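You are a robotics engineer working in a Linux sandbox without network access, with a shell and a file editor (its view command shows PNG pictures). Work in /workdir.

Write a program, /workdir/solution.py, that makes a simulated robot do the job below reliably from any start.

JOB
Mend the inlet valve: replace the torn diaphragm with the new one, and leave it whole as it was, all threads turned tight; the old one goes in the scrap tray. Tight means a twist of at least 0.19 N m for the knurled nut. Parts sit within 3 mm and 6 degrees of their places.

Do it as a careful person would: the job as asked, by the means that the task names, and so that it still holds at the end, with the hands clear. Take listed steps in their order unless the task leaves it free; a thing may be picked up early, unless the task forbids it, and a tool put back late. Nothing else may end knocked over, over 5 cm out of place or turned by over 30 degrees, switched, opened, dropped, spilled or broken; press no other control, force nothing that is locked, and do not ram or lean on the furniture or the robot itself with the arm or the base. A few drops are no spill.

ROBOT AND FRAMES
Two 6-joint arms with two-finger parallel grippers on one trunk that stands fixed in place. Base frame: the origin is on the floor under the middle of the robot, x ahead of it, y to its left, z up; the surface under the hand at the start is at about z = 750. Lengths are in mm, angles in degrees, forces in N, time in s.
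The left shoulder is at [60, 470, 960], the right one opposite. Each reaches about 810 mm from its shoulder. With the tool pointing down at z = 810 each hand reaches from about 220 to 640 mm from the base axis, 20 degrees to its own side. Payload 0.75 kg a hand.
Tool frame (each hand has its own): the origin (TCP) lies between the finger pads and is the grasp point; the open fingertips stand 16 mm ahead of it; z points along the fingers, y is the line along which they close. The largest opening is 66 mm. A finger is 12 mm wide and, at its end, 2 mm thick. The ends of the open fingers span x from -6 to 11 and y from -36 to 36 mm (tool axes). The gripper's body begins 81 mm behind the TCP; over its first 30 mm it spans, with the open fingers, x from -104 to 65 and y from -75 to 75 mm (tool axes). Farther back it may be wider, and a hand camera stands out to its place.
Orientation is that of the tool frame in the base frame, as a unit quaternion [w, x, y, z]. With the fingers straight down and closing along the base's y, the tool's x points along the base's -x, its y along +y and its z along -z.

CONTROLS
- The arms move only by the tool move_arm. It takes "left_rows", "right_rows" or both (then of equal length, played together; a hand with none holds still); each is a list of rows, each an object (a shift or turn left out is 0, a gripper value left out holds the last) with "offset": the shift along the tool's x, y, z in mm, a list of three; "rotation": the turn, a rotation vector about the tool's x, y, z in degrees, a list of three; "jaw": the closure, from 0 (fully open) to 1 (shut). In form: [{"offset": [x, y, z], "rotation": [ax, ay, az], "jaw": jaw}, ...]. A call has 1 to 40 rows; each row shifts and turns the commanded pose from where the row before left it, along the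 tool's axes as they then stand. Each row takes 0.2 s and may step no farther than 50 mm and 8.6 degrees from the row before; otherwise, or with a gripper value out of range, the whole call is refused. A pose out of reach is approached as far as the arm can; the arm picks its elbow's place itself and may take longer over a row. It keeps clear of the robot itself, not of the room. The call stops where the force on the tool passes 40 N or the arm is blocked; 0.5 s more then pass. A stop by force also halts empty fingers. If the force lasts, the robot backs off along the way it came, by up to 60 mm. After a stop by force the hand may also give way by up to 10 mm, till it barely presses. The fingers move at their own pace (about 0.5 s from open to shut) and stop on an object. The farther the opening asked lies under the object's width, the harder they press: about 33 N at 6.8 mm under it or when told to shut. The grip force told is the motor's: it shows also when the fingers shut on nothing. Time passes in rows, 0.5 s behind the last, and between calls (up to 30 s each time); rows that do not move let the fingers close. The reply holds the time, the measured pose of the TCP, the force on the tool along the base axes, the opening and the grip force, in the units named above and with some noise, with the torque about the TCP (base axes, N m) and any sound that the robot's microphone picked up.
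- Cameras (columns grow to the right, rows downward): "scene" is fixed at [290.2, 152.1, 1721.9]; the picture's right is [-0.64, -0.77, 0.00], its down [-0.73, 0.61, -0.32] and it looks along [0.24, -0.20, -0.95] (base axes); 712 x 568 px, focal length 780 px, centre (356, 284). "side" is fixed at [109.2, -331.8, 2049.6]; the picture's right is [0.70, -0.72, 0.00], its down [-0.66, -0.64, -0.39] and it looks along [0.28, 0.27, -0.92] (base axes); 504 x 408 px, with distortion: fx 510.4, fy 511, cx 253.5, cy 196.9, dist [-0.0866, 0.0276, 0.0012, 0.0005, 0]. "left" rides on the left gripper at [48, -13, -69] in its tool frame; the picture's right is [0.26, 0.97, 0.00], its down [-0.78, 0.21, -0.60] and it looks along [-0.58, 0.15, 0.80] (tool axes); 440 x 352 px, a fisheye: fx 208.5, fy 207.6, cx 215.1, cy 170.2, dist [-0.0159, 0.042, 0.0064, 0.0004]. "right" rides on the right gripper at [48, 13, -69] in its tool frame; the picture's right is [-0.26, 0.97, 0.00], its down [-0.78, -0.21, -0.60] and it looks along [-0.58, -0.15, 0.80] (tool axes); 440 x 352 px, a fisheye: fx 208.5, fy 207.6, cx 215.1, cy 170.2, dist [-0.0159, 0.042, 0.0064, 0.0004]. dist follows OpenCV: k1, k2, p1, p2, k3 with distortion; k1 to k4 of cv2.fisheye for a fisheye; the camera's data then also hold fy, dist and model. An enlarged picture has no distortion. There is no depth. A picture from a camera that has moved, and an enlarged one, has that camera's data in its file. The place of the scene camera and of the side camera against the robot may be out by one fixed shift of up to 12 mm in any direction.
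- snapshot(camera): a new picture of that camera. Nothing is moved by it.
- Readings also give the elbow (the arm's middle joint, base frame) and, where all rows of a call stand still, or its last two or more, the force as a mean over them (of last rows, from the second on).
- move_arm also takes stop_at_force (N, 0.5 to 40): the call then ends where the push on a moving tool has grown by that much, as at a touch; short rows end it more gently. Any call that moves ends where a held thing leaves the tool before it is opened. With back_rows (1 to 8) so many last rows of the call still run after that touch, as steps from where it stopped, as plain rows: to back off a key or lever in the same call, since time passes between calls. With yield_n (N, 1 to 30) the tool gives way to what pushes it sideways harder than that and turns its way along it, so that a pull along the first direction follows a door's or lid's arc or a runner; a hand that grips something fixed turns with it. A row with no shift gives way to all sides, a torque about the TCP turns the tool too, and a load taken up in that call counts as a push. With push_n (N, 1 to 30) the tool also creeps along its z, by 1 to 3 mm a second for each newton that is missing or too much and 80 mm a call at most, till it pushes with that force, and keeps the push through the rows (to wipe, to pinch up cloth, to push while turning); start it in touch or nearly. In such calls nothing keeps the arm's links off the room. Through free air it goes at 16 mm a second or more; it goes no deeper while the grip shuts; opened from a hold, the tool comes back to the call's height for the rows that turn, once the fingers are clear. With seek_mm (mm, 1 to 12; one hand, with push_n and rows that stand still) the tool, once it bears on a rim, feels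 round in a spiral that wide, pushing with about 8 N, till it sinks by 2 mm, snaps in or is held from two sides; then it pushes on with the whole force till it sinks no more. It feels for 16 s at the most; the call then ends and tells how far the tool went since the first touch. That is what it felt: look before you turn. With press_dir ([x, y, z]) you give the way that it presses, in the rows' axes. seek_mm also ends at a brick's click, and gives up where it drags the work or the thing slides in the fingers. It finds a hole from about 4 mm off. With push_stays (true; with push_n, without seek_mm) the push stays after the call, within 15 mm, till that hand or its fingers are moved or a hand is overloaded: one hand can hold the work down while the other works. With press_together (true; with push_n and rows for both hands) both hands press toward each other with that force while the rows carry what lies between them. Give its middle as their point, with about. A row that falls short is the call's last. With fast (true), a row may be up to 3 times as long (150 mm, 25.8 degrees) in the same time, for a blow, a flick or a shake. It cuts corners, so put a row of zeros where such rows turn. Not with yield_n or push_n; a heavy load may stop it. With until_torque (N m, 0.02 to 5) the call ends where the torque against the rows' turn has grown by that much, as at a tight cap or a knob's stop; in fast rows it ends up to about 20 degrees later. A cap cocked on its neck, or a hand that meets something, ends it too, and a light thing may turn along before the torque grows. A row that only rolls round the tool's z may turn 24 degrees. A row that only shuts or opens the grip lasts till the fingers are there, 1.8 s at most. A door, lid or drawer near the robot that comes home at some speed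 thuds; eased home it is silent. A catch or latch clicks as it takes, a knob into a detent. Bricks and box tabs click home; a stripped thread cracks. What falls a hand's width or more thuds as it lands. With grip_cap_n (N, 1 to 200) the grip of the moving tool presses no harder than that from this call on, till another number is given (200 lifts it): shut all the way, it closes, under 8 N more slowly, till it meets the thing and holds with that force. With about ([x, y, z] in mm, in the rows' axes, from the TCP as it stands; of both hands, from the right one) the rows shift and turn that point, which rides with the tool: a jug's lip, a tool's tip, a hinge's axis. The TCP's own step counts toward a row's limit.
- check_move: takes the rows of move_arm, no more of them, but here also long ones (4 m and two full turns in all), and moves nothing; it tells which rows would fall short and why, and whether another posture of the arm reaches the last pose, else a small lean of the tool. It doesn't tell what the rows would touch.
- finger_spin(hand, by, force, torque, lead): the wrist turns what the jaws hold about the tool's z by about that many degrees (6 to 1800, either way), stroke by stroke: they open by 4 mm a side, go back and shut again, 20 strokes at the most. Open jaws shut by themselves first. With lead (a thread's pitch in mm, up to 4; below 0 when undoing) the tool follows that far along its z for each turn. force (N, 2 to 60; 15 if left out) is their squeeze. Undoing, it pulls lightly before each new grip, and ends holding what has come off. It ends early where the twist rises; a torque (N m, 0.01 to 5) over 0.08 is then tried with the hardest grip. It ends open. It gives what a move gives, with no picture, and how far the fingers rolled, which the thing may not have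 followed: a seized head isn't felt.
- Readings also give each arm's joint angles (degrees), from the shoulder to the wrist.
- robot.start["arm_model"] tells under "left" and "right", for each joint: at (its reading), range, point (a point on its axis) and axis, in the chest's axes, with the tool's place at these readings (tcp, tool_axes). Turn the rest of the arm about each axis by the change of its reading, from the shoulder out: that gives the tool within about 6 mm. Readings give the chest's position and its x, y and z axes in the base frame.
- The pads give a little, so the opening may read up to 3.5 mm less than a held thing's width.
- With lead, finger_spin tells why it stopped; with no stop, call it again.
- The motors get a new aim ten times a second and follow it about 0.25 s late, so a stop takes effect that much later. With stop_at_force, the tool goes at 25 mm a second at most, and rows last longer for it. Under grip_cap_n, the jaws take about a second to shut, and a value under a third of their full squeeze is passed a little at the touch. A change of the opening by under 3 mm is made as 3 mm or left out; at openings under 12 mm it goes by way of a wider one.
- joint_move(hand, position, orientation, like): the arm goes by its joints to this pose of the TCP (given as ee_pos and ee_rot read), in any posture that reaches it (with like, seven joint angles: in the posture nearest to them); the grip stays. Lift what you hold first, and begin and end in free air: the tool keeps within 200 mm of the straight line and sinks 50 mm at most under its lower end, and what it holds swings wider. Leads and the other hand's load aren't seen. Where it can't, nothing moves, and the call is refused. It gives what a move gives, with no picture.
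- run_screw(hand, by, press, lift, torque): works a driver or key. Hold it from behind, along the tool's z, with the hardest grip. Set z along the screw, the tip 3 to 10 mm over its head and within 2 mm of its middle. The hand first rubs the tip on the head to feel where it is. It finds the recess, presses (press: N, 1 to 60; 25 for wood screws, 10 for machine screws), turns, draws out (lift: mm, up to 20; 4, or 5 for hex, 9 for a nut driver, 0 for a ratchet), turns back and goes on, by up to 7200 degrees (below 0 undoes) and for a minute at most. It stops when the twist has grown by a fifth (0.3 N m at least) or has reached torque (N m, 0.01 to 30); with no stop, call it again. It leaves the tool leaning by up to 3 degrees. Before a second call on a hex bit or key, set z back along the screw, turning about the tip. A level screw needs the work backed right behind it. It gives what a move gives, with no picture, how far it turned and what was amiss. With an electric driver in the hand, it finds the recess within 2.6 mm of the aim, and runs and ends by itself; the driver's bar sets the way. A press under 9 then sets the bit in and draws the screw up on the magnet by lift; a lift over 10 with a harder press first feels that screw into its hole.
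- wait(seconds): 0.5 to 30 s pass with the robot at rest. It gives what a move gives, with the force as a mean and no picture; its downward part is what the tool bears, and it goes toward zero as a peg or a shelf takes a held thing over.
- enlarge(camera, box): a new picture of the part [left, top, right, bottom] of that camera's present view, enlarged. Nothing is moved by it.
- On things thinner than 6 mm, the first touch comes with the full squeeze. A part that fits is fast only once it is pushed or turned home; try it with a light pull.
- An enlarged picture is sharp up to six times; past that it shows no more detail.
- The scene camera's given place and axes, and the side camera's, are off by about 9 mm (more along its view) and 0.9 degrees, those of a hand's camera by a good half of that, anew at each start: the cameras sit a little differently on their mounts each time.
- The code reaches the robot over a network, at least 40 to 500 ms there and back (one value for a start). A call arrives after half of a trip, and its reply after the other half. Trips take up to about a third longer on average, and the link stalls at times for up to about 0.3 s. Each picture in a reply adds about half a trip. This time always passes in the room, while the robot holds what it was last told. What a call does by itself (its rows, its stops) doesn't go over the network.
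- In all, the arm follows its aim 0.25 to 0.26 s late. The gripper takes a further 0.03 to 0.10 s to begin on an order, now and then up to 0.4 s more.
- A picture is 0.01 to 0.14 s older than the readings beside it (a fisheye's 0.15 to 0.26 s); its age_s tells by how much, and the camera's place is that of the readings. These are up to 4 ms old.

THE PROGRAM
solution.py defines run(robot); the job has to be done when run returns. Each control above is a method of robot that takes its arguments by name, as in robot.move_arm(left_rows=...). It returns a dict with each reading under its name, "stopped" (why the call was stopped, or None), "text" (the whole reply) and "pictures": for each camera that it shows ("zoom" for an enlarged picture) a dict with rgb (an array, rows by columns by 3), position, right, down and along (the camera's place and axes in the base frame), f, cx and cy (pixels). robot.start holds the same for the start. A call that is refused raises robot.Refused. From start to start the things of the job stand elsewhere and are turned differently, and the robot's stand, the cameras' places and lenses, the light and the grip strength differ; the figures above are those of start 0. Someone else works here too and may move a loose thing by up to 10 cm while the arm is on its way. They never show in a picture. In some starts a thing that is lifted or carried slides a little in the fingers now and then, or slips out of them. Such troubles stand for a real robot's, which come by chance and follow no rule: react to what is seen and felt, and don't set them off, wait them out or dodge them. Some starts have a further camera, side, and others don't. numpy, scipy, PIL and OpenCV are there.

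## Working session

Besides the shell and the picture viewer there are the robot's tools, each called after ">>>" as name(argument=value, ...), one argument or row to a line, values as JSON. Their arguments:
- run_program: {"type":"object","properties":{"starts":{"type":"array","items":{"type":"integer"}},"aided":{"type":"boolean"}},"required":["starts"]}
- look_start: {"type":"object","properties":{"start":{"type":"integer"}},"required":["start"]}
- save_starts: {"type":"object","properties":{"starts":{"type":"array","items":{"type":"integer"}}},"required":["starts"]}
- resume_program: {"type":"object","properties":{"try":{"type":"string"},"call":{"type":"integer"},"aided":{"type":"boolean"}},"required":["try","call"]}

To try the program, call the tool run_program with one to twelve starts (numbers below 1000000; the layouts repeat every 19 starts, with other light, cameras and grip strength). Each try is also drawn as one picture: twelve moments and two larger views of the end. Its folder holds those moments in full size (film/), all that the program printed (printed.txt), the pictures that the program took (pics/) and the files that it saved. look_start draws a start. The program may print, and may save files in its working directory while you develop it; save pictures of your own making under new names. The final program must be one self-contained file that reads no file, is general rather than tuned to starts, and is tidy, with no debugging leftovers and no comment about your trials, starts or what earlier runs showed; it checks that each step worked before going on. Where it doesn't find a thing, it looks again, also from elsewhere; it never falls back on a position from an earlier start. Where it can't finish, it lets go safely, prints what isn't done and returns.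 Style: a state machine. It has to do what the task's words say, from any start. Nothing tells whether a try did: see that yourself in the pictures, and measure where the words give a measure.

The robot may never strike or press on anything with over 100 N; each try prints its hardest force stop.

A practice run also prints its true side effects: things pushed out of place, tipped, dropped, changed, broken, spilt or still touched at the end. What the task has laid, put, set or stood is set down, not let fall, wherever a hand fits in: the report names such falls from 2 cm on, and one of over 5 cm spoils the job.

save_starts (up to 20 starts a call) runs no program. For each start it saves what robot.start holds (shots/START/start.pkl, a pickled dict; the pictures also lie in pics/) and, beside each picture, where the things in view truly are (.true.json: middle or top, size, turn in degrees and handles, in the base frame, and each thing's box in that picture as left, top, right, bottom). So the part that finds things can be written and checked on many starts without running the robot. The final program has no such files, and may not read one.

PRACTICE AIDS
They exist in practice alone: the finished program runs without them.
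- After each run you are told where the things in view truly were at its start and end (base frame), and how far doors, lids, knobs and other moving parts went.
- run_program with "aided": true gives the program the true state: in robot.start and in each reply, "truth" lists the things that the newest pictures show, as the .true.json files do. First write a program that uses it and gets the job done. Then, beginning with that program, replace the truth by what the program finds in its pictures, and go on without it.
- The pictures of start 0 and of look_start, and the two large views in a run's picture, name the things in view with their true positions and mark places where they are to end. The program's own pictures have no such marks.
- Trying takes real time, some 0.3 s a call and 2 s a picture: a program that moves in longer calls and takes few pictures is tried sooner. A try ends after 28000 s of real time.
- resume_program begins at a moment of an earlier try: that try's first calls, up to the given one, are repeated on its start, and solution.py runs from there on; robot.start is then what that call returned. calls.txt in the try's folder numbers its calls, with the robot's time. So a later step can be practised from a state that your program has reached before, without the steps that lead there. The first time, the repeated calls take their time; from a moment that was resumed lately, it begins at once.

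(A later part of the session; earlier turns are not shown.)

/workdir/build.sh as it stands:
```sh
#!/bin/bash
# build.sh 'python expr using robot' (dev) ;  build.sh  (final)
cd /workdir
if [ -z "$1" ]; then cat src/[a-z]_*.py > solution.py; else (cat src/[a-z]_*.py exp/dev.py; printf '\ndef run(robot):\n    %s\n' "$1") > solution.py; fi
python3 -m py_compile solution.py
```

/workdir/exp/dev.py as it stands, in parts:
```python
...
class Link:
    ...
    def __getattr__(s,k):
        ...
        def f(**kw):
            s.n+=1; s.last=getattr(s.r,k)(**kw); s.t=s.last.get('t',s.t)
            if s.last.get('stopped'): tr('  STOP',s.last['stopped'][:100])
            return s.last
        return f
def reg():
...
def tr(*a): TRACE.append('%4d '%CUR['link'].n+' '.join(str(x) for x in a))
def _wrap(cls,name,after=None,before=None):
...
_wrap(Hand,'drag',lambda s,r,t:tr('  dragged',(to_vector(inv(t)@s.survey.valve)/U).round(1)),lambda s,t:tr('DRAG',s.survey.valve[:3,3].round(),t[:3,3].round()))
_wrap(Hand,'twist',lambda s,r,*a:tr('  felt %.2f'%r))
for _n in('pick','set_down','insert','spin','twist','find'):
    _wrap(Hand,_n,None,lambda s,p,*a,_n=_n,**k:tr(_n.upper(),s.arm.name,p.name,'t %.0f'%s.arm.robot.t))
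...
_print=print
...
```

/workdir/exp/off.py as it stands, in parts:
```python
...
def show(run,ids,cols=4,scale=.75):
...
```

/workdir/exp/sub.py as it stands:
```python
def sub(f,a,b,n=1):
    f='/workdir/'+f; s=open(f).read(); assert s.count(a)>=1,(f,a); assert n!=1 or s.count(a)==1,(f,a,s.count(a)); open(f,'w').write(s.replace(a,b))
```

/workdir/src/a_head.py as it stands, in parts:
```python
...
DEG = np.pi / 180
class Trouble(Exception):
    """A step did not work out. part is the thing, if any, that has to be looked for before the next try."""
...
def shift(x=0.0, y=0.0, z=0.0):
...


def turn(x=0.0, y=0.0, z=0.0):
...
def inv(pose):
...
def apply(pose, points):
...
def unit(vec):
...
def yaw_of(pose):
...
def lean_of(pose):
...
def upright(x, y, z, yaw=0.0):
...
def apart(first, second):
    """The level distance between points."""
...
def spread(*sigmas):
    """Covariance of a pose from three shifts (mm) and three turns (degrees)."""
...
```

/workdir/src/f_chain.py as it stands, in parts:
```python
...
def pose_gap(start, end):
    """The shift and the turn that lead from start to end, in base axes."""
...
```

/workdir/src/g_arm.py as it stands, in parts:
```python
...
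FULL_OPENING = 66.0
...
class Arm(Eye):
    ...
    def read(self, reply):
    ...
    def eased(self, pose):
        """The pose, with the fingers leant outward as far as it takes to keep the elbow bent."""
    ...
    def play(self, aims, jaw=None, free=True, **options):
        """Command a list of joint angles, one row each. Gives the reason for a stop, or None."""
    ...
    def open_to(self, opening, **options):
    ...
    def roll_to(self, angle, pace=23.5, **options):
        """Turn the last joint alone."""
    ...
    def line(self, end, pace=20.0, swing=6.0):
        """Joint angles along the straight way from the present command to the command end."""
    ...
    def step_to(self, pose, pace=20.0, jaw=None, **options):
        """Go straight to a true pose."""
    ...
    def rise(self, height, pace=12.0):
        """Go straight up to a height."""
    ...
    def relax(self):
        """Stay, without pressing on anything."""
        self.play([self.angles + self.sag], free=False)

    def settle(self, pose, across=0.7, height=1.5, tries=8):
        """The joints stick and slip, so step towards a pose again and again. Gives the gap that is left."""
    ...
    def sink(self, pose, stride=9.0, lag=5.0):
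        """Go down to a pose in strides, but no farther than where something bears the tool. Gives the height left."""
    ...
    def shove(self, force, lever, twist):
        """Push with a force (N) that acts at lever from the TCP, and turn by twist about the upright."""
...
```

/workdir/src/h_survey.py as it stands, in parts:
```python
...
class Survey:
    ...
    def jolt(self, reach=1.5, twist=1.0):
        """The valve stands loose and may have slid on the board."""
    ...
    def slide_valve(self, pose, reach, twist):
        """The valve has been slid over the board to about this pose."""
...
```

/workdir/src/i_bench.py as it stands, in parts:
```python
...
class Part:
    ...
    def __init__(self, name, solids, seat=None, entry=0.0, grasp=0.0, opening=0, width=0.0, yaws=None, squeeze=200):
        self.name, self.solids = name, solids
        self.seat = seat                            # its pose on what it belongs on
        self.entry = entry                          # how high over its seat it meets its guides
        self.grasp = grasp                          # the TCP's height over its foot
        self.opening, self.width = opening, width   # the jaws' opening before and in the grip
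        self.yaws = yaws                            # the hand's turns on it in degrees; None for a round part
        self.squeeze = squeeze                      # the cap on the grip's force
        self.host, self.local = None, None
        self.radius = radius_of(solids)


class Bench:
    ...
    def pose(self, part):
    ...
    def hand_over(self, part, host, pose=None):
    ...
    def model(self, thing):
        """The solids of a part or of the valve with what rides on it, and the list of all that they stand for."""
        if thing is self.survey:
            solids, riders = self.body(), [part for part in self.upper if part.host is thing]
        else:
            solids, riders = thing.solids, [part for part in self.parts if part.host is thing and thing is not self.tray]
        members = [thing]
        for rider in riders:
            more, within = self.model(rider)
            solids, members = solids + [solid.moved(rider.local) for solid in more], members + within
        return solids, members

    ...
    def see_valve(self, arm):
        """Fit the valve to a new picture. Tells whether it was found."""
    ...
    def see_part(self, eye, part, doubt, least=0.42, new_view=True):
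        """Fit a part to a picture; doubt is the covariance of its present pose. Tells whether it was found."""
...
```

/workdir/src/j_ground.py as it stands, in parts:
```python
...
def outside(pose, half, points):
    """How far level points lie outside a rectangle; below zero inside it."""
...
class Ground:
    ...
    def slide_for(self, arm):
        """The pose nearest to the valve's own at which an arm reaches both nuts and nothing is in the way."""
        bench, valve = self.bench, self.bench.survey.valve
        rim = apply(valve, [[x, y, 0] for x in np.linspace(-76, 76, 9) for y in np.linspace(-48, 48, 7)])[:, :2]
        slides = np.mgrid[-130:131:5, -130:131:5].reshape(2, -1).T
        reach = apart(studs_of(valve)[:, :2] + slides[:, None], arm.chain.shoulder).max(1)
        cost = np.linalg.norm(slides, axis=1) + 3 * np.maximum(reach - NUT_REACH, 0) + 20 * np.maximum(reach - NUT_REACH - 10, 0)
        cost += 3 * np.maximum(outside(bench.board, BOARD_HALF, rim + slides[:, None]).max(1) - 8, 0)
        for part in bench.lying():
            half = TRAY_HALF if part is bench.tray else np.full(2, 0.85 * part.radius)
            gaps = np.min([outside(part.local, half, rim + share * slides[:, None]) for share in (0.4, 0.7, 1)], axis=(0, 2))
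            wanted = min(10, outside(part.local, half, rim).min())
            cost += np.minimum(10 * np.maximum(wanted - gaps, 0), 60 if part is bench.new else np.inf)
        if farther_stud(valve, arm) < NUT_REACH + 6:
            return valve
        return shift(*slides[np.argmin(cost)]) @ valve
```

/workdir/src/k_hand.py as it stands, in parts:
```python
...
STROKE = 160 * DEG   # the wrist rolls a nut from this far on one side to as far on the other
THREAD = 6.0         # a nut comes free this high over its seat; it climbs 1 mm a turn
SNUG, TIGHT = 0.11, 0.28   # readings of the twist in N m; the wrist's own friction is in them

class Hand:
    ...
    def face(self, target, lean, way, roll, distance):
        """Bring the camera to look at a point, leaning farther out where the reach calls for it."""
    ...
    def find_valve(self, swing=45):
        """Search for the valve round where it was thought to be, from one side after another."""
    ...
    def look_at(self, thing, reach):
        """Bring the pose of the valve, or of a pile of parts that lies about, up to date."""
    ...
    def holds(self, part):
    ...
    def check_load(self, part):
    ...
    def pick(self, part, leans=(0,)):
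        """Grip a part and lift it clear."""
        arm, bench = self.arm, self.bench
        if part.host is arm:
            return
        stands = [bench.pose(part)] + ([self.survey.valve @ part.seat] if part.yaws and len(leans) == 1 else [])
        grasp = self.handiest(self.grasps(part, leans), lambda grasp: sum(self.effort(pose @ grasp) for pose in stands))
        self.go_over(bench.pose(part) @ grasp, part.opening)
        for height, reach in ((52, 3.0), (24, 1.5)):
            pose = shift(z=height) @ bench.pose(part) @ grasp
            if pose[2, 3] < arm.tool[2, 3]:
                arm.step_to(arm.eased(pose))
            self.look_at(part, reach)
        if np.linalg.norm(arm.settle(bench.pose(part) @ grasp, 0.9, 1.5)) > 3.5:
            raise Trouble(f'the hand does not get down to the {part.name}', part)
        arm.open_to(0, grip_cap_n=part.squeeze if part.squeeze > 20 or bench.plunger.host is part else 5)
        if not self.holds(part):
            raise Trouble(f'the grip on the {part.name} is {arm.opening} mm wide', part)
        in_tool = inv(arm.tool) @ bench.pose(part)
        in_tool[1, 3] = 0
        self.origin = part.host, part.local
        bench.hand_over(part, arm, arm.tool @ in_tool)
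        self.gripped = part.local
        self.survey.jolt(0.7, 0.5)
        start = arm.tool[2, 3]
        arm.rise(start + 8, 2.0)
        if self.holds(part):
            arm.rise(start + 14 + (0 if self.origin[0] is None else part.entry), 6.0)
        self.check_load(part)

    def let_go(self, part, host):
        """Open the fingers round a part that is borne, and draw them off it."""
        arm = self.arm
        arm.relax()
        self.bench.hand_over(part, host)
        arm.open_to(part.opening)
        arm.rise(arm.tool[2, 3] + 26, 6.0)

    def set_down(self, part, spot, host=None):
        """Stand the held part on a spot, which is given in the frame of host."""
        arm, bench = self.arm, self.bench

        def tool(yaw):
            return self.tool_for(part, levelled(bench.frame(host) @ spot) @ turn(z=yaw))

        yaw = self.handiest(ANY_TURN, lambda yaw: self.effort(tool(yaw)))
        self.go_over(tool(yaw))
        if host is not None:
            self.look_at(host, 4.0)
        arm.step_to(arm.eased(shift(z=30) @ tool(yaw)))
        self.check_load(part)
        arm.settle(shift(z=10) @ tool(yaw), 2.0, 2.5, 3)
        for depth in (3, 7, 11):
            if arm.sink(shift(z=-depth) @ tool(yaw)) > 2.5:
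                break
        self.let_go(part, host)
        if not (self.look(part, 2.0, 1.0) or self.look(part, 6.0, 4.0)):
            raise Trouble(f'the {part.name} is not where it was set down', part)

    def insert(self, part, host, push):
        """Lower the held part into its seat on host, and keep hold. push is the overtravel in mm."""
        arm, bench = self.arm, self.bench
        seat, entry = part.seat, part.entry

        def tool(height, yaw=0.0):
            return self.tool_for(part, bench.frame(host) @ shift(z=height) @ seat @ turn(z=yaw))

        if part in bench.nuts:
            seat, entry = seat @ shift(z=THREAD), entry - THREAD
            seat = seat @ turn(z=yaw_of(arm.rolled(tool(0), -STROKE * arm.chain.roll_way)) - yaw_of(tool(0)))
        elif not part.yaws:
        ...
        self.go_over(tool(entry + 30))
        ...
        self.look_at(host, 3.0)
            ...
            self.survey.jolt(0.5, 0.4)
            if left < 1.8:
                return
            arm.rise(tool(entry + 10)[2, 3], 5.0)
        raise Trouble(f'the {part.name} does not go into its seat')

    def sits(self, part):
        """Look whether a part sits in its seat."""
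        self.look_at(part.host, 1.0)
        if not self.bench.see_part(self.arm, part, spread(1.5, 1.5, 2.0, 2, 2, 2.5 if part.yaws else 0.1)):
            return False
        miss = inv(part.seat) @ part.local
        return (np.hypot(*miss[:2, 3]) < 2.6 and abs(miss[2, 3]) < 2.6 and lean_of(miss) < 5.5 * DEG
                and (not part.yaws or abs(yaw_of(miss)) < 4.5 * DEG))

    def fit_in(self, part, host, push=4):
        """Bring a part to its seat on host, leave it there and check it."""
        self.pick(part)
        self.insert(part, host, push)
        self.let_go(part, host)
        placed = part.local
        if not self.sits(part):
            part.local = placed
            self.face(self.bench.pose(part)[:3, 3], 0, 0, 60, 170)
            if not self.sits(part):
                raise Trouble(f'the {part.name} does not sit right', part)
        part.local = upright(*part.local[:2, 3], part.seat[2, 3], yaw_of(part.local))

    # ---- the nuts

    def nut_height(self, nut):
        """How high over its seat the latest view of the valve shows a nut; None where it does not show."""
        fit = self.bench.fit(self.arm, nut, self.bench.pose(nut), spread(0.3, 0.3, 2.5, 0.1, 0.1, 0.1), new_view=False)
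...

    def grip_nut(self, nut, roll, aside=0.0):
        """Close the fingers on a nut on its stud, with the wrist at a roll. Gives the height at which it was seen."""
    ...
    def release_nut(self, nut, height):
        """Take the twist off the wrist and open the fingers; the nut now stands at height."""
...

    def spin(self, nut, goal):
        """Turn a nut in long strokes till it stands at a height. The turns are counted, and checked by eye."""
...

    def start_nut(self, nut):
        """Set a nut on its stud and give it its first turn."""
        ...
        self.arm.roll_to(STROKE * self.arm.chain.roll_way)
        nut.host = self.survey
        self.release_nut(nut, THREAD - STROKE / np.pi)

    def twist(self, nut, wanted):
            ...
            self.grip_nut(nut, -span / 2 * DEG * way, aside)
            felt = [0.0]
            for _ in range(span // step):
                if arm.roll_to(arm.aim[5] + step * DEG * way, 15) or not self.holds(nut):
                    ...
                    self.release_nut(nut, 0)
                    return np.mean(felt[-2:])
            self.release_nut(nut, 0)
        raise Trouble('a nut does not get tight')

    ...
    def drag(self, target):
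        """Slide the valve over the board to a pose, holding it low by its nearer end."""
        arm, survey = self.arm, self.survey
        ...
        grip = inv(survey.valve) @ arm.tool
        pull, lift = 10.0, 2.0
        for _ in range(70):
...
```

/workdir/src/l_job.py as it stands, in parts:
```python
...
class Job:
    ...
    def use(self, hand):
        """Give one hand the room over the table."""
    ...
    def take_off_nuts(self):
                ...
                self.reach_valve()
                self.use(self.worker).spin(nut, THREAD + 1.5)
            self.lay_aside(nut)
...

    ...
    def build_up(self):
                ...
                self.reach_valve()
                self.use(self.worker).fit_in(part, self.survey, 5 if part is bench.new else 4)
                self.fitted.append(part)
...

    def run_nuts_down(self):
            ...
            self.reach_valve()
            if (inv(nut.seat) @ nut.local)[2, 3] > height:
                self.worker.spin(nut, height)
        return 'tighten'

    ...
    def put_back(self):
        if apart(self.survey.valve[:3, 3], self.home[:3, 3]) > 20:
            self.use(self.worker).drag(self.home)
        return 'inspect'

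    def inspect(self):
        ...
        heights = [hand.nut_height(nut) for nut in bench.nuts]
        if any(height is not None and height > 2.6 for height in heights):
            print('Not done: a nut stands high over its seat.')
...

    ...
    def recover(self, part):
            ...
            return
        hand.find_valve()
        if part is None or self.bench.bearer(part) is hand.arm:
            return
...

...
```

```bash
cd /workdir && cat > exp/tr.sh <<'E'
#!/bin/bash
# tr.sh run from to : compact trace
awk -v a=$2 -v b=$3 '$1>=a && $1<=b' /workdir/runs/$1/trace.txt | grep -v "${4:-height\|jaw}" | sed 's/knurled //; s/  */ /g; s/\[ /[/; s/-0\.\([] ]\)/0\1/g; s/\([0-9]\)\.\([] ]\)/\1\2/g' | cut -c1-100 | awk '/ roll /{printf "%s/%s ", $3,$7; next}{print}'
E
chmod +x exp/tr.sh; exp/tr.sh 038_start4 547 801 "jaw\|settle\|r knurled nut 0"; python3 - <<'E'
exec(open('/workdir/exp/off.py').read())
S=show('038_start4',[127,129,131,132],4,.75)
last=None
for i,s in enumerate(S):
    b=[t for t in s['truth'] or [] if 'body' in t['name']]
    if b:
        c=np.r_[b[0]['centre'][:2],b[0]['yaw']]
        if last is None or np.abs(c-last).max()>=3: _print(i,s['call'],c,end='; '); last=c
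E
```

```text
 547 see#132 r valve 0.70 n279 [-0.4 1.4 -1.4 0.8 0.3 -0.4]
 547 see#133 r valve 0.71 n283 [-0.4 1.5 -1.3 0.9 0.3 -0.5]
 549 see#134 r valve 0.67 n265 [0.3 1.2 -0.8 0.5 0.1 -0.2]
 549 see#135 r valve 0.66 n263 [0.2 1.3 -0.5 0.5 0.2 -0.3]
 558 see#136 r coil@hand 0.85 n252 [0.6 -0.4 -1.1 -1.2 -0.8 -0.4]
 558 INSERT right coil t 775
 563 see#137 r valve 0.96 n189 [0 -0.7 -0.3 0 -0.1 -0.1]
 565 see#138 r valve 0.95 n189 [-0.2 0.2 0 0 -0.1 0 ]
 566 see#139 r coil@hand 0.83 n248 [0.3 -0.2 -1.1 -1.1 -0.8 -0.4]
 569 poise [0.3 0.2] up 2.8 elbow 72
 571 dip lag 1.9 F 4.3
 576 sink left 4.5 [1.5 0.3] F 6.0
 580 see#140 r valve 0.81 n338 [0.4 0.2 0.2 0 -0.2 0 ]
 581 see#141 r coil 0.84 n211 [0.2 -0.3 -0.9 -1 -1 -0.1]
 581 sits True [-0.5 1.8 -0.2 -0.3 -0.6 -0.3]
 581 PICK right yoke t 797
 586 see#142 r yoke 0.96 n249 [3.6 -3.2 -2.2 -0.4 -0.7 -0.8]
 588 see#143 r yoke 0.96 n264 [0.6 0.1 -1.1 -0.1 -0.2 -0.1]
 595 see#144 r yoke@hand 0.88 n250 [-0.5 0.3 1.3 0.2 0.7 0.3]
 595 INSERT right yoke t 813
 600 see#145 r valve 0.77 n184 [-0.5 -1 -0.2 -0.2 0 0 ]
 602 see#146 r valve 0.73 n182 [0.2 0.3 -0.3 -0.1 -0.1 0.1]
 603 see#147 r yoke@hand 0.77 n216 [-0.9 0.2 1.4 0.2 0.7 0 ]
 605 poise [-0.4 -0.2] up 4.0 elbow 70
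 607 dip lag -0.7 F 2.4
 610 sink left 3.6 [2.1 0.4] F 7.8
 614 see#148 r valve 0.79 n433 [0.2 0.1 0.8 0.1 -0.2 0.1]
 615 see#149 r yoke 0.94 n246 [0 -0.3 0.1 -1.9 -0.9 0.2]
 615 sits True [-0.4 1.9 -0.2 -1.6 -0.5 0.1]
 615 === STATE run_nuts_down t 834
 615 PICK right nut t 834
 628 see#152 r nut@hand 0.70 n130 [-0.7 0.1 0.4 0 0.1 0 ]
 628 INSERT right nut t 850
 633 see#153 r valve 0.85 n272 [0.4 -0.6 -0.2 -0.1 -0.1 0 ]
 635 see#154 r valve 0.87 n292 [-0.1 -0.2 -0.3 -0.2 0 -0.1]
 636 see#155 r nut@hand 0.69 n127 [-1.2 0.6 0.4 0.1 0.2 0 ]
 643 poise [0 0.2] up 2.3 elbow 59
 645 dip lag 0.2 F -0.1
 646 sink left 4.6 [2.5 0.6] F 0.9
160/-0.03  648 SPIN right nut t 878
 650 see#156 r valve 0.75 n215 [-0.1 -0.7 0.3 -0.1 -0.1 1 ]
 650 height None count 5.1
159/0.06  657 see#158 r valve 0.72 n212 [-0.9 -2 0.3 -0.1 -0.1 1.6]
 657 height None count 4.2
160/0.02  664 see#160 r valve 0.76 n251 [-1.4 -3.6 0 -0.1 -0.1 2.9]
 664 height None count 3.3
159/0.11  675 see#162 r valve 0.80 n260 [-3.2 -5.3 0.2 0 0 5.5]
 675 height 0.4 count 2.4
160/0.02  685 see#164 r valve 0.80 n267 [-2.4 -2.5 -0.2 0 0 2.8]
 685 height -0.4 count 1.6
159/0.01  694 see#166 r valve 0.80 n260 [0.2 -0.6 -0.1 -0.1 -0.1 0.3]
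 694 height None count 0.7
7/0.00  700 PICK right nut t 954
 713 see#170 r nut@hand 0.71 n134 [-0.4 0.2 0.6 0.1 0.1 0 ]
 713 INSERT right nut t 969
 718 see#171 r valve 0.73 n264 [-2.4 -4.1 -0.2 0 0.2 2.4]
 720 see#172 r valve 0.71 n254 [0.1 0.5 -0.2 0 0.2 0 ]
 721 see#173 r nut@hand 0.80 n148 [-0.3 0.1 0.3 0.1 0.4 0 ]
 725 poise [-0.3 0.3] up 5.1 elbow 79
 727 dip lag -0.8 F 3.0
 728 sink left 3.3 [1.8 0.5] F 10.3
159/-0.01  730 SPIN right nut t 994
 732 see#174 r valve 0.62 n228 [-0.2 -0.1 0.5 0.1 0.1 0.6]
 732 see#175 r valve 0.63 n231 [-0.2 -0.1 0.5 0.1 0.1 0.6]
 732 height None count 5.1
160/0.00  742 see#177 r valve 0.65 n231 [0 0.5 0.1 0.1 0.1 -0.4]
 742 see#178 r valve 0.65 n233 [-0.1 0.5 0.1 0.1 0.1 -0.4]
 742 height None count 4.2
159/0.00  749 see#180 r valve 0.67 n253 [-0.2 -0.2 0.4 0 0.1 -0.2]
 749 see#181 r valve 0.67 n252 [-0.2 -0.2 0.3 0 0.1 -0.2]
 749 height 1.1 count 3.3
159/0.08  754 see#183 r valve 0.67 n233 [2 -2.1 -0.2 -0.1 -0.1 -2.1]
 754 see#184 r valve 0.67 n234 [2 -2.2 -0.2 -0.1 -0.1 -2.2]
 754 height 0.3 count 2.4
159/-0.02  762 see#186 r valve 0.69 n252 [-0.3 -0.5 -0.1 -0.1 0 -0.1]
 762 see#187 r valve 0.68 n247 [-0.3 -0.5 -0.1 -0.1 0 -0.1]
 762 height -0.4 count 1.6
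147/0.01  768 === STATE tighten t 1055
 768 TWIST right nut t 1055
 770 see#189 r valve 0.68 n255 [0.1 -0.4 0.1 -0.1 0 0.4]
 770 see#190 r valve 0.68 n255 [0.1 -0.4 0.1 -0.1 0 0.4]
 770 height -1.2 count 0.7
-131/0.00 -102/-0.02 -73/-0.01 -44/0.05 -15/0.00 14/0.04 43/0.03 72/0.01 101/0.19  783 felt 0.10
 783 TWIST right nut t 1073
 787 see#192 r valve 0.74 n602 [0.6 -0.6 -0.2 0.1 -0.1 -0.6]
 787 height None count 0.2
-43/0.09 -36/0.09 -29/0.07 -22/0.04 -15/0.10 -8/0.09 -1/0.17 6/0.17 12/0.20 19/0.35  801 felt 0.28
 801 TWIST right nut t 1095
0 6 [428. -96. -89.]; 156 650 [425. -94. -86.]; 160 664 [420. -92. -81.]; 162 675 [413. -90. -76.]; 164 685 [410. -89. -74.]; 168 705 [406. -88. -71.]; 189 770 [404. -91. -73.]; 210 937 [ 461. -135.  -83.]; 
```

View /tmp/o.png

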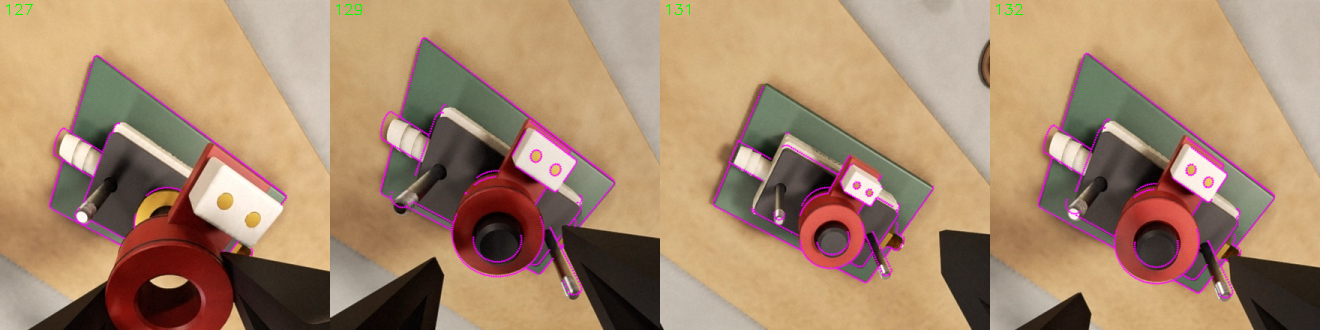

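```bash
cd /workdir && python3 - <<'E'
exec(open('/workdir/exp/off.py').read())
S=show('038_start4',[156,162,183],3,1.2)
for i in (148,153,156,162,174,183,192):
    T={t['name']+str(k if 'nut' in t['name'] else ''):t for k,t in enumerate(S[i]['truth']) if 'centre' in t}
    b=T['inlet valve body']; V=upright(*b['centre'][:2],759,b['yaw']*DEG)
    _print(i,[(n[:4],apply(inv(V),t['centre']).round(1).tolist(),t['yaw']-b['yaw'],t['tilt']) for n,t in T.items() if n[:4] in('yoke','sole','knur','valv')])
E
grep sits runs/038_start0/trace.txt runs/038_start4/trace.txt; grep "height\|STATE" runs/038_start0/trace.txt | awk '/height/{printf "%s/%s ",$3,$5;next}{print $4}'
```

```text
148 [('valv', [-0.1, -1.0, 73.0], 0.0, 0), ('sole', [-0.6, -12.0, 80.0], 0.0, 0), ('yoke', [0.0, 0.0, 99.0], 0.0, 0), ('knur', [14.9, -155.0, -2.0], 171.0, 0), ('knur', [176.8, 48.8, 7.0], 147.0, 0)]
153 [('valv', [-0.1, -1.0, 73.0], 0.0, 0), ('sole', [-0.6, -12.0, 80.0], 0.0, 0), ('yoke', [0.0, 0.0, 99.0], 0.0, 0), ('knur', [-37.2, -3.1, 150.0], -36.0, 2), ('knur', [176.8, 48.8, 7.0], 147.0, 0)]
156 [('valv', [0.9, -1.1, 73.0], 0.0, 0), ('sole', [0.2, -12.0, 80.0], -1.0, 0), ('yoke', [0.0, 0.0, 99.0], 0.0, 0), ('knur', [-37.1, -0.4, 115.0], -2.0, 0), ('knur', [178.7, 46.6, 7.0], 146.0, 0)]
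162 [('valv', [-0.2, -1.0, 73.0], 0.0, 0), ('sole', [-0.7, -11.2, 80.0], -1.0, 0), ('yoke', [0.0, -0.0, 99.0], 0.0, 0), ('knur', [-38.1, 0.2, 112.0], 111.0, 0), ('knur', [190.9, 25.6, 7.0], 136.0, 0)]
174 [('valv', [-0.3, -0.9, 73.0], 0.0, 0), ('sole', [0.2, -11.7, 80.0], 0.0, 0), ('yoke', [0.0, 0.0, 99.0], 0.0, 0), ('knur', [-38.3, -0.6, 110.0], 20.0, 0), ('knur', [37.9, -0.4, 115.0], -12.0, 0)]
183 [('valv', [-0.3, -1.0, 73.0], 0.0, 0), ('sole', [-0.3, -11.4, 80.0], 0.0, 0), ('yoke', [-0.0, 0.0, 99.0], 0.0, 0), ('knur', [-37.9, -1.0, 110.0], 20.0, 0), ('knur', [38.6, -0.3, 112.0], 111.0, 0)]
192 [('valv', [-0.0, 0.0, 73.0], 0.0, 0), ('sole', [-0.3, -11.4, 80.0], 0.0, 0), ('yoke', [-0.7, 1.2, 99.0], 0.0, 0), ('knur', [-37.6, 0.0, 110.0], 20.0, 0), ('knur', [37.9, 1.0, 110.0], -56.0, 0)]
runs/038_start0/trace.txt: 453   sits True [ 0.7 -0.  -1.  -0.  -0.5 90.1]
runs/038_start0/trace.txt: 513   sits True [ -0.3  -0.5  -0.1  -1.3  -0.7 -75. ]
runs/038_start0/trace.txt: 553   sits True [-0.3  0.2  0.2 -0.2  0.1  0.3]
runs/038_start0/trace.txt: 590   sits True [-0.9  1.2 -0.4  0.2 -0.2 -0. ]
runs/038_start0/trace.txt: 629   sits True [-0.8  0.9 -0.2  0.8  0.2  0. ]
runs/038_start4/trace.txt: 401   sits True [-0.5  0.7 -0.5  0.4  0.9 90. ]
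runs/038_start4/trace.txt: 459   sits True [  0.1   0.8  -0.4   0.7   0.7 -75. ]
runs/038_start4/trace.txt: 498   sits True [ 0.2  0.5 -0.7  0.1  0.2 -0.1]
runs/038_start4/trace.txt: 581   sits True [-0.5  1.8 -0.2 -0.3 -0.6 -0.3]
runs/038_start4/trace.txt: 615   sits True [-0.4  1.9 -0.2 -1.6 -0.5  0.1]
find_valve
look_round
plan
bring_near
take_off_nuts
0.6/0.0 0.7/0.9 1.8/1.8 2.7/2.7 3.4/3.6 4.4/4.4 5.2/5.3 5.7/6.0 5.6/6.0 0.2/0.0 1.3/0.9 1.9/1.8 2.7/2.7 3.5/3.6 4.3/4.4 5.3/5.3 6.0/6.0 5.6/6.0 strip
move_plunger
take_out_old
build_up
run_nuts_down
4.4/5.1 3.8/4.2 3.3/3.3 2.2/2.4 1.0/1.6 0.3/0.7 4.6/5.1 3.7/4.2 2.9/3.3 1.4/2.4 0.6/1.6 tighten
0.0/0.7 2.0/0.2 1.0/0.0 1.5/0.0 scrap_old
put_back
inspect
0.6/0.0 1.7/0.0 
```

View /tmp/o.png

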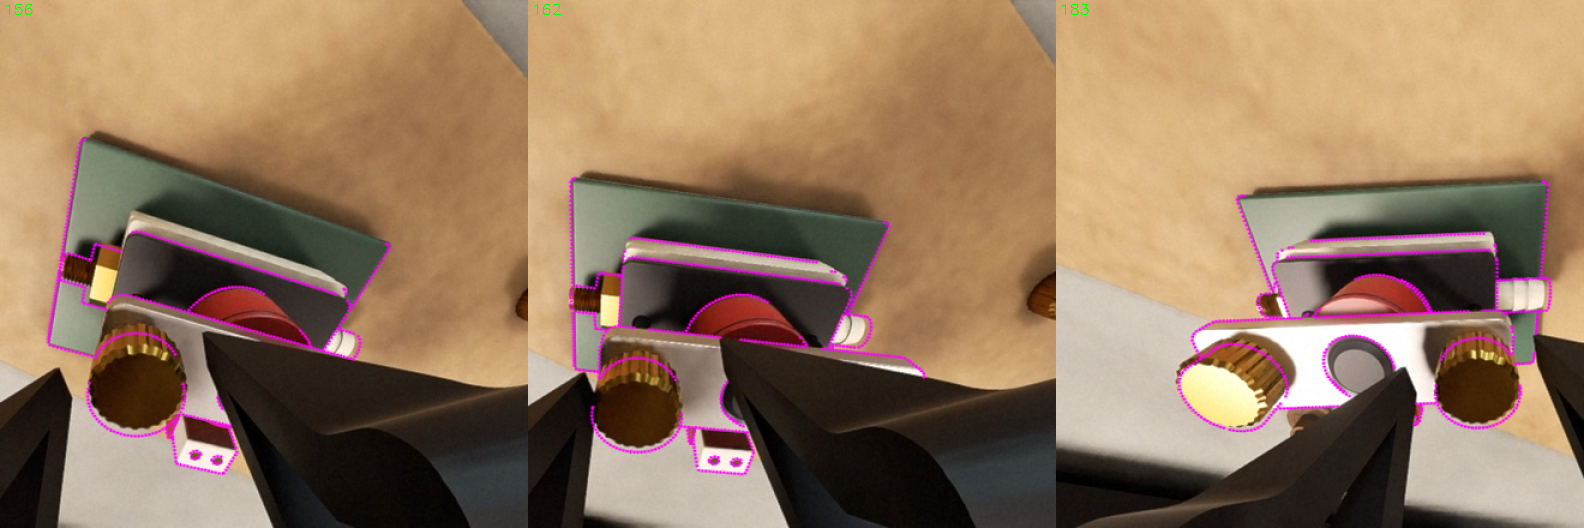

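```bash
cd /workdir && python3 - <<'E'
exec(open('exp/sub.py').read())
# riders are only part of their host's model once checked
sub('src/i_bench.py',"""        self.host, self.local = None, None
""","""        self.host, self.local = None, None
        self.seated = True                          # only then does it count as a piece of its host's model
""")
sub('src/i_bench.py',"""        for rider in riders:
""","""        for rider in (part for part in riders if part.seated):
""")
s=open('src/k_hand.py').read()
a=s.index('    def sits(self, part):'); b=s.index('    # ---- the nuts')
s=s[:a]+'''    def sits(self, part):
        """Look whether a part sits in its seat. If so it is taken to lie just there, as its guides leave little play."""
        self.look_at(part.host, 1.0)
        if not self.bench.see_part(self.arm, part, spread(1.5, 1.5, 2.0, 2, 2, 2.5 if part.yaws else 0.1)):
            return False
        miss = inv(part.seat) @ part.local
        part.seated = (np.hypot(*miss[:2, 3]) < 3.2 and abs(miss[2, 3]) < 2.6 and lean_of(miss) < 5.5 * DEG
                       and (not part.yaws or abs(yaw_of(miss)) < 4.5 * DEG))
        if part.seated:
            part.local = part.seat @ turn(z=yaw_of(miss))
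        return part.seated

    def fit_in(self, part, host, push=3.5):
        """Bring a part to its seat on host, leave it there and check it."""
        self.pick(part)
        self.insert(part, host, push)
        self.let_go(part, host)
        part.seated = False
        part.local = placed = part.seat @ turn(z=yaw_of(part.local))
        if not self.sits(part):
            part.local = placed
            self.face(self.bench.pose(part)[:3, 3], 0, 0, 60, 170)
            if not self.sits(part):
                raise Trouble(f'the {part.name} does not sit right', part)

'''+s[b:]
a=s.index("        in_tool = inv(arm.tool) @ bench.pose(part)"); b=s.index('    def let_go(')
s=s[:a]+'''        if not self.lift(part):
            raise Trouble(f'the {part.name} does not come free', part)

    def lift(self, part):
        """Lift a gripped part off what bears it. Tells whether it came; if not, the fingers still hold it."""
        arm, bench = self.arm, self.bench
        start = arm.tool[2, 3]
        in_tool = inv(arm.tool) @ bench.pose(part)
        in_tool[1, 3] = 0
        for height in (8, 11):
            if arm.tool[2, 3] < start + 4:
                arm.rise(start + height, 2.0)
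        self.survey.jolt(0.7, 0.5)
        if arm.tool[2, 3] < start + 4:
            arm.relax()
            return False
        self.origin = part.host, part.local
        bench.hand_over(part, arm, arm.tool @ in_tool)
        self.gripped = part.local
        if self.holds(part):
            arm.rise(start + 14 + (0 if self.origin[0] is None else part.entry), 6.0)
        self.check_load(part)
        return True

'''+s[b:]
a=s.index("    def spin(self, nut, goal):"); b=s.index('    def start_nut(')
s=s[:a]+'''    def unscrew(self, nut):
        """Turn a nut off its stud in even strokes, so that it comes free in the last one, and lift it."""
        arm, way = self.arm, self.arm.chain.roll_way
        for _ in range(18):
            seen = self.grip_nut(nut, STROKE * way)
            height = self.counted_height(nut)
            if seen is not None and seen < height - 2.0:
                height = max(seen, 0.0)
            left = (THREAD + 0.7 - height) * 2 * np.pi
            angle, level = left / np.ceil(left / (2 * STROKE)), arm.tool[2, 3]
            if not arm.roll_to((STROKE - angle) * way):
                height += angle / (2 * np.pi)
            if height > THREAD or arm.tool[2, 3] > level + 4:
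                nut.local = nut.seat @ shift(z=THREAD)
                if self.lift(nut):
                    return
                height = min(height, THREAD - 0.1)
            self.release_nut(nut, height)
        raise Trouble('a nut does not come off')

    def run_down(self, nut, goal):
        """Turn a nut down in long strokes till it stands at a height. The turns are counted, and checked by eye."""
        arm, way = self.arm, self.arm.chain.roll_way
        for _ in range(14):
            height = self.counted_height(nut)
            if height < goal + 0.05:
                return
            seen = self.grip_nut(nut, -STROKE * way)
            if seen is not None and seen > height + 2.0:
                height = min(seen, THREAD)
            if height > THREAD - 1:
                arm.step_to(shift(z=-2) @ arm.tool, free=False)
            angle = min((height - goal) * 2 * np.pi, 2 * STROKE)
            if not arm.roll_to((angle - STROKE) * way):
                height -= angle / (2 * np.pi)
            self.release_nut(nut, height)
        raise Trouble('a nut does not follow the fingers')

'''+s[b:]
s=s.replace('''    def nut_height(self, nut):''','''    def counted_height(self, nut):
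        return (inv(nut.seat) @ nut.local)[2, 3]

    def nut_height(self, nut):''')
s=s.replace("for depth in (3, 7, 11):\n            if arm.sink(shift(z=-depth) @ tool(yaw)) > 2.5:","for depth in (4, 8, 12):\n            if arm.sink(shift(z=-depth) @ tool(yaw)) > 2.3:")
s=s.replace("""            if left < 1.8:
                return
""","""            if left < 1.8:
                if part.yaws:
                    arm.settle(tool(0.8), 0.6, 1.4, 3)
                return
""")
s=s.replace("        nut.host = self.survey\n","        nut.host, nut.seated = self.survey, True\n")
s=s.replace("        felt = [0.0]\n","        felt = [0.0]\n")
s=s.replace("                    return np.mean(felt[-2:])\n","                    return felt[-1]\n")
a=s.index("        pull, lift = 10.0, 2.0")
s=s[:a]+'''        first = None
        pull, lift, stuck = 12.0, 2.0, 0
        for _ in range(70):
            gap = pose_gap(arm.tool @ inv(grip), target)
            outward = unit((arm.tool[:3, 3] - arm.chain.shoulder)[:2])
            along, across = gap[:2] @ outward, gap[:2] - (gap[:2] @ outward) * outward
            first = first or np.sign(along)
            if abs(arm.opening - 55) > 4 or first * along < 3 or stuck > 4:
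                break
            force = pull * first * outward + unit(across) * min(pull * np.linalg.norm(across) / abs(along), SIDE_PUSH)
            before = arm.tool[:2, 3]
            if arm.shove(np.r_[force, lift], arm.tool[:3, :3] @ inv(grip)[:3, 3], np.clip(gap[5], -3 * DEG, 3 * DEG)):
                break
            went = first * (arm.tool[:2, 3] - before) @ outward
            stuck = stuck + 1 if pull == 30 and went < 0.5 else 0
            pull = float(np.clip(pull + 0.6 * (4 - went), 4, 30))
            lift = float(np.clip(lift + 0.4 * (arm.force[2] + 2), -6, 10))
        arm.relax()
        survey.slide_valve(arm.tool @ inv(grip), 3.0, 3.0)
        arm.open_to(FULL_OPENING)
        arm.step_to(arm.tool @ shift(z=-30), 8.0)
        arm.step_to(arm.eased(arm.tool @ shift(z=-65)))
        if not self.bench.see_valve(arm):
            self.find_valve()
'''
s=s.replace('''        """Slide the valve over the board to a pose, holding it low by its nearer end."""''','''        """Slide the valve, held low by its nearer end, towards a pose. The arm is stiff only towards its shoulder and away."""''')
s=s.replace("SNUG, TIGHT =","SIDE_PUSH = 6.0   # the most, in N, that the soft waist is asked for; more would wind it up like a spring\nSNUG, TIGHT =")
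open('src/k_hand.py','w').write(s)
sub('src/g_arm.py',"self.play([self.angles + self.sag], free=False)\n\n    def settle","self.play(self.line(self.angles + self.sag, 8.0, 3.0), free=False)\n\n    def settle")
sub('src/j_ground.py',"""        cost += 3 * np.maximum(outside(bench.board""","""        outward = unit((valve[:3, 3] - arm.chain.shoulder)[:2])
        cost += 2 * np.maximum(np.abs(slides @ [-outward[1], outward[0]]) - 0.15 * np.abs(slides @ outward) - 3, 0)
        cost += 3 * np.maximum(outside(bench.board""")
sub('src/l_job.py',"self.use(self.worker).spin(nut, THREAD + 1.5)","self.use(self.worker).unscrew(nut)")
sub('src/l_job.py',"""            if (inv(nut.seat) @ nut.local)[2, 3] > height:
                self.worker.spin(nut, height)
""","""            self.worker.run_down(nut, height)
""")
sub('src/l_job.py',"5 if part is bench.new else 4)","5 if part is bench.new else 3.5)")
sub('src/l_job.py',"""        if apart(self.survey.valve[:3, 3], self.home[:3, 3]) > 20:
            self.use(self.worker).drag(self.home)
""","""        shoulder = self.worker.arm.chain.shoulder
        if abs(apart(self.survey.valve[:3, 3], shoulder) - apart(self.home[:3, 3], shoulder)) > 15:
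            self.use(self.worker).drag(self.home)
""")
sub('src/l_job.py',"""        hand.find_valve()
        if part is None""","""        before = self.survey.valve
        hand.find_valve()
        if apart(before[:3, 3], self.survey.valve[:3, 3]) > 15:
            self.home = self.survey.valve @ inv(before) @ self.home
        if part is None""")
sub('src/l_job.py',"height > 2.6","height > 3.5")
sub('exp/dev.py',"'insert','spin','twist'","'insert','unscrew','run_down','twist'")
sub('exp/dev.py',"_wrap(Hand,'twist',lambda","_wrap(Hand,'lift',lambda s,r,p:tr('  lift',r))\n_wrap(Hand,'twist',lambda")
sub('exp/dev.py',"            return s.last\n","            for k2,v in s.last.items():\n                if ('sound' in k2 or 'hear' in k2) and v: tr('  SOUND',v)\n            return s.last\n")
E
./build.sh "drive(begin(robot))" && python3 exp/mock.py 0 7
```

```text
twists [0.35, 0.35]
mock 0 t 1025 calls 703
twists [0.35, 0.35]
mock 7 t 1020 calls 695
```

```bash
cd /workdir && python3 - <<'E'
exec(open('exp/sub.py').read())
sub('exp/dev.py',"""            for k2,v in s.last.items():
                if ('sound' in k2 or 'hear' in k2) and v: tr('  SOUND',v)
""","""            for ln in s.last.get('text','').splitlines():
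                if any(w in ln for w in('thud','click','crack','sound','hear')): tr('  SOUND',ln[:80])
""")
E
./build.sh "drive(begin(robot))"
```

```text
(no output)
```

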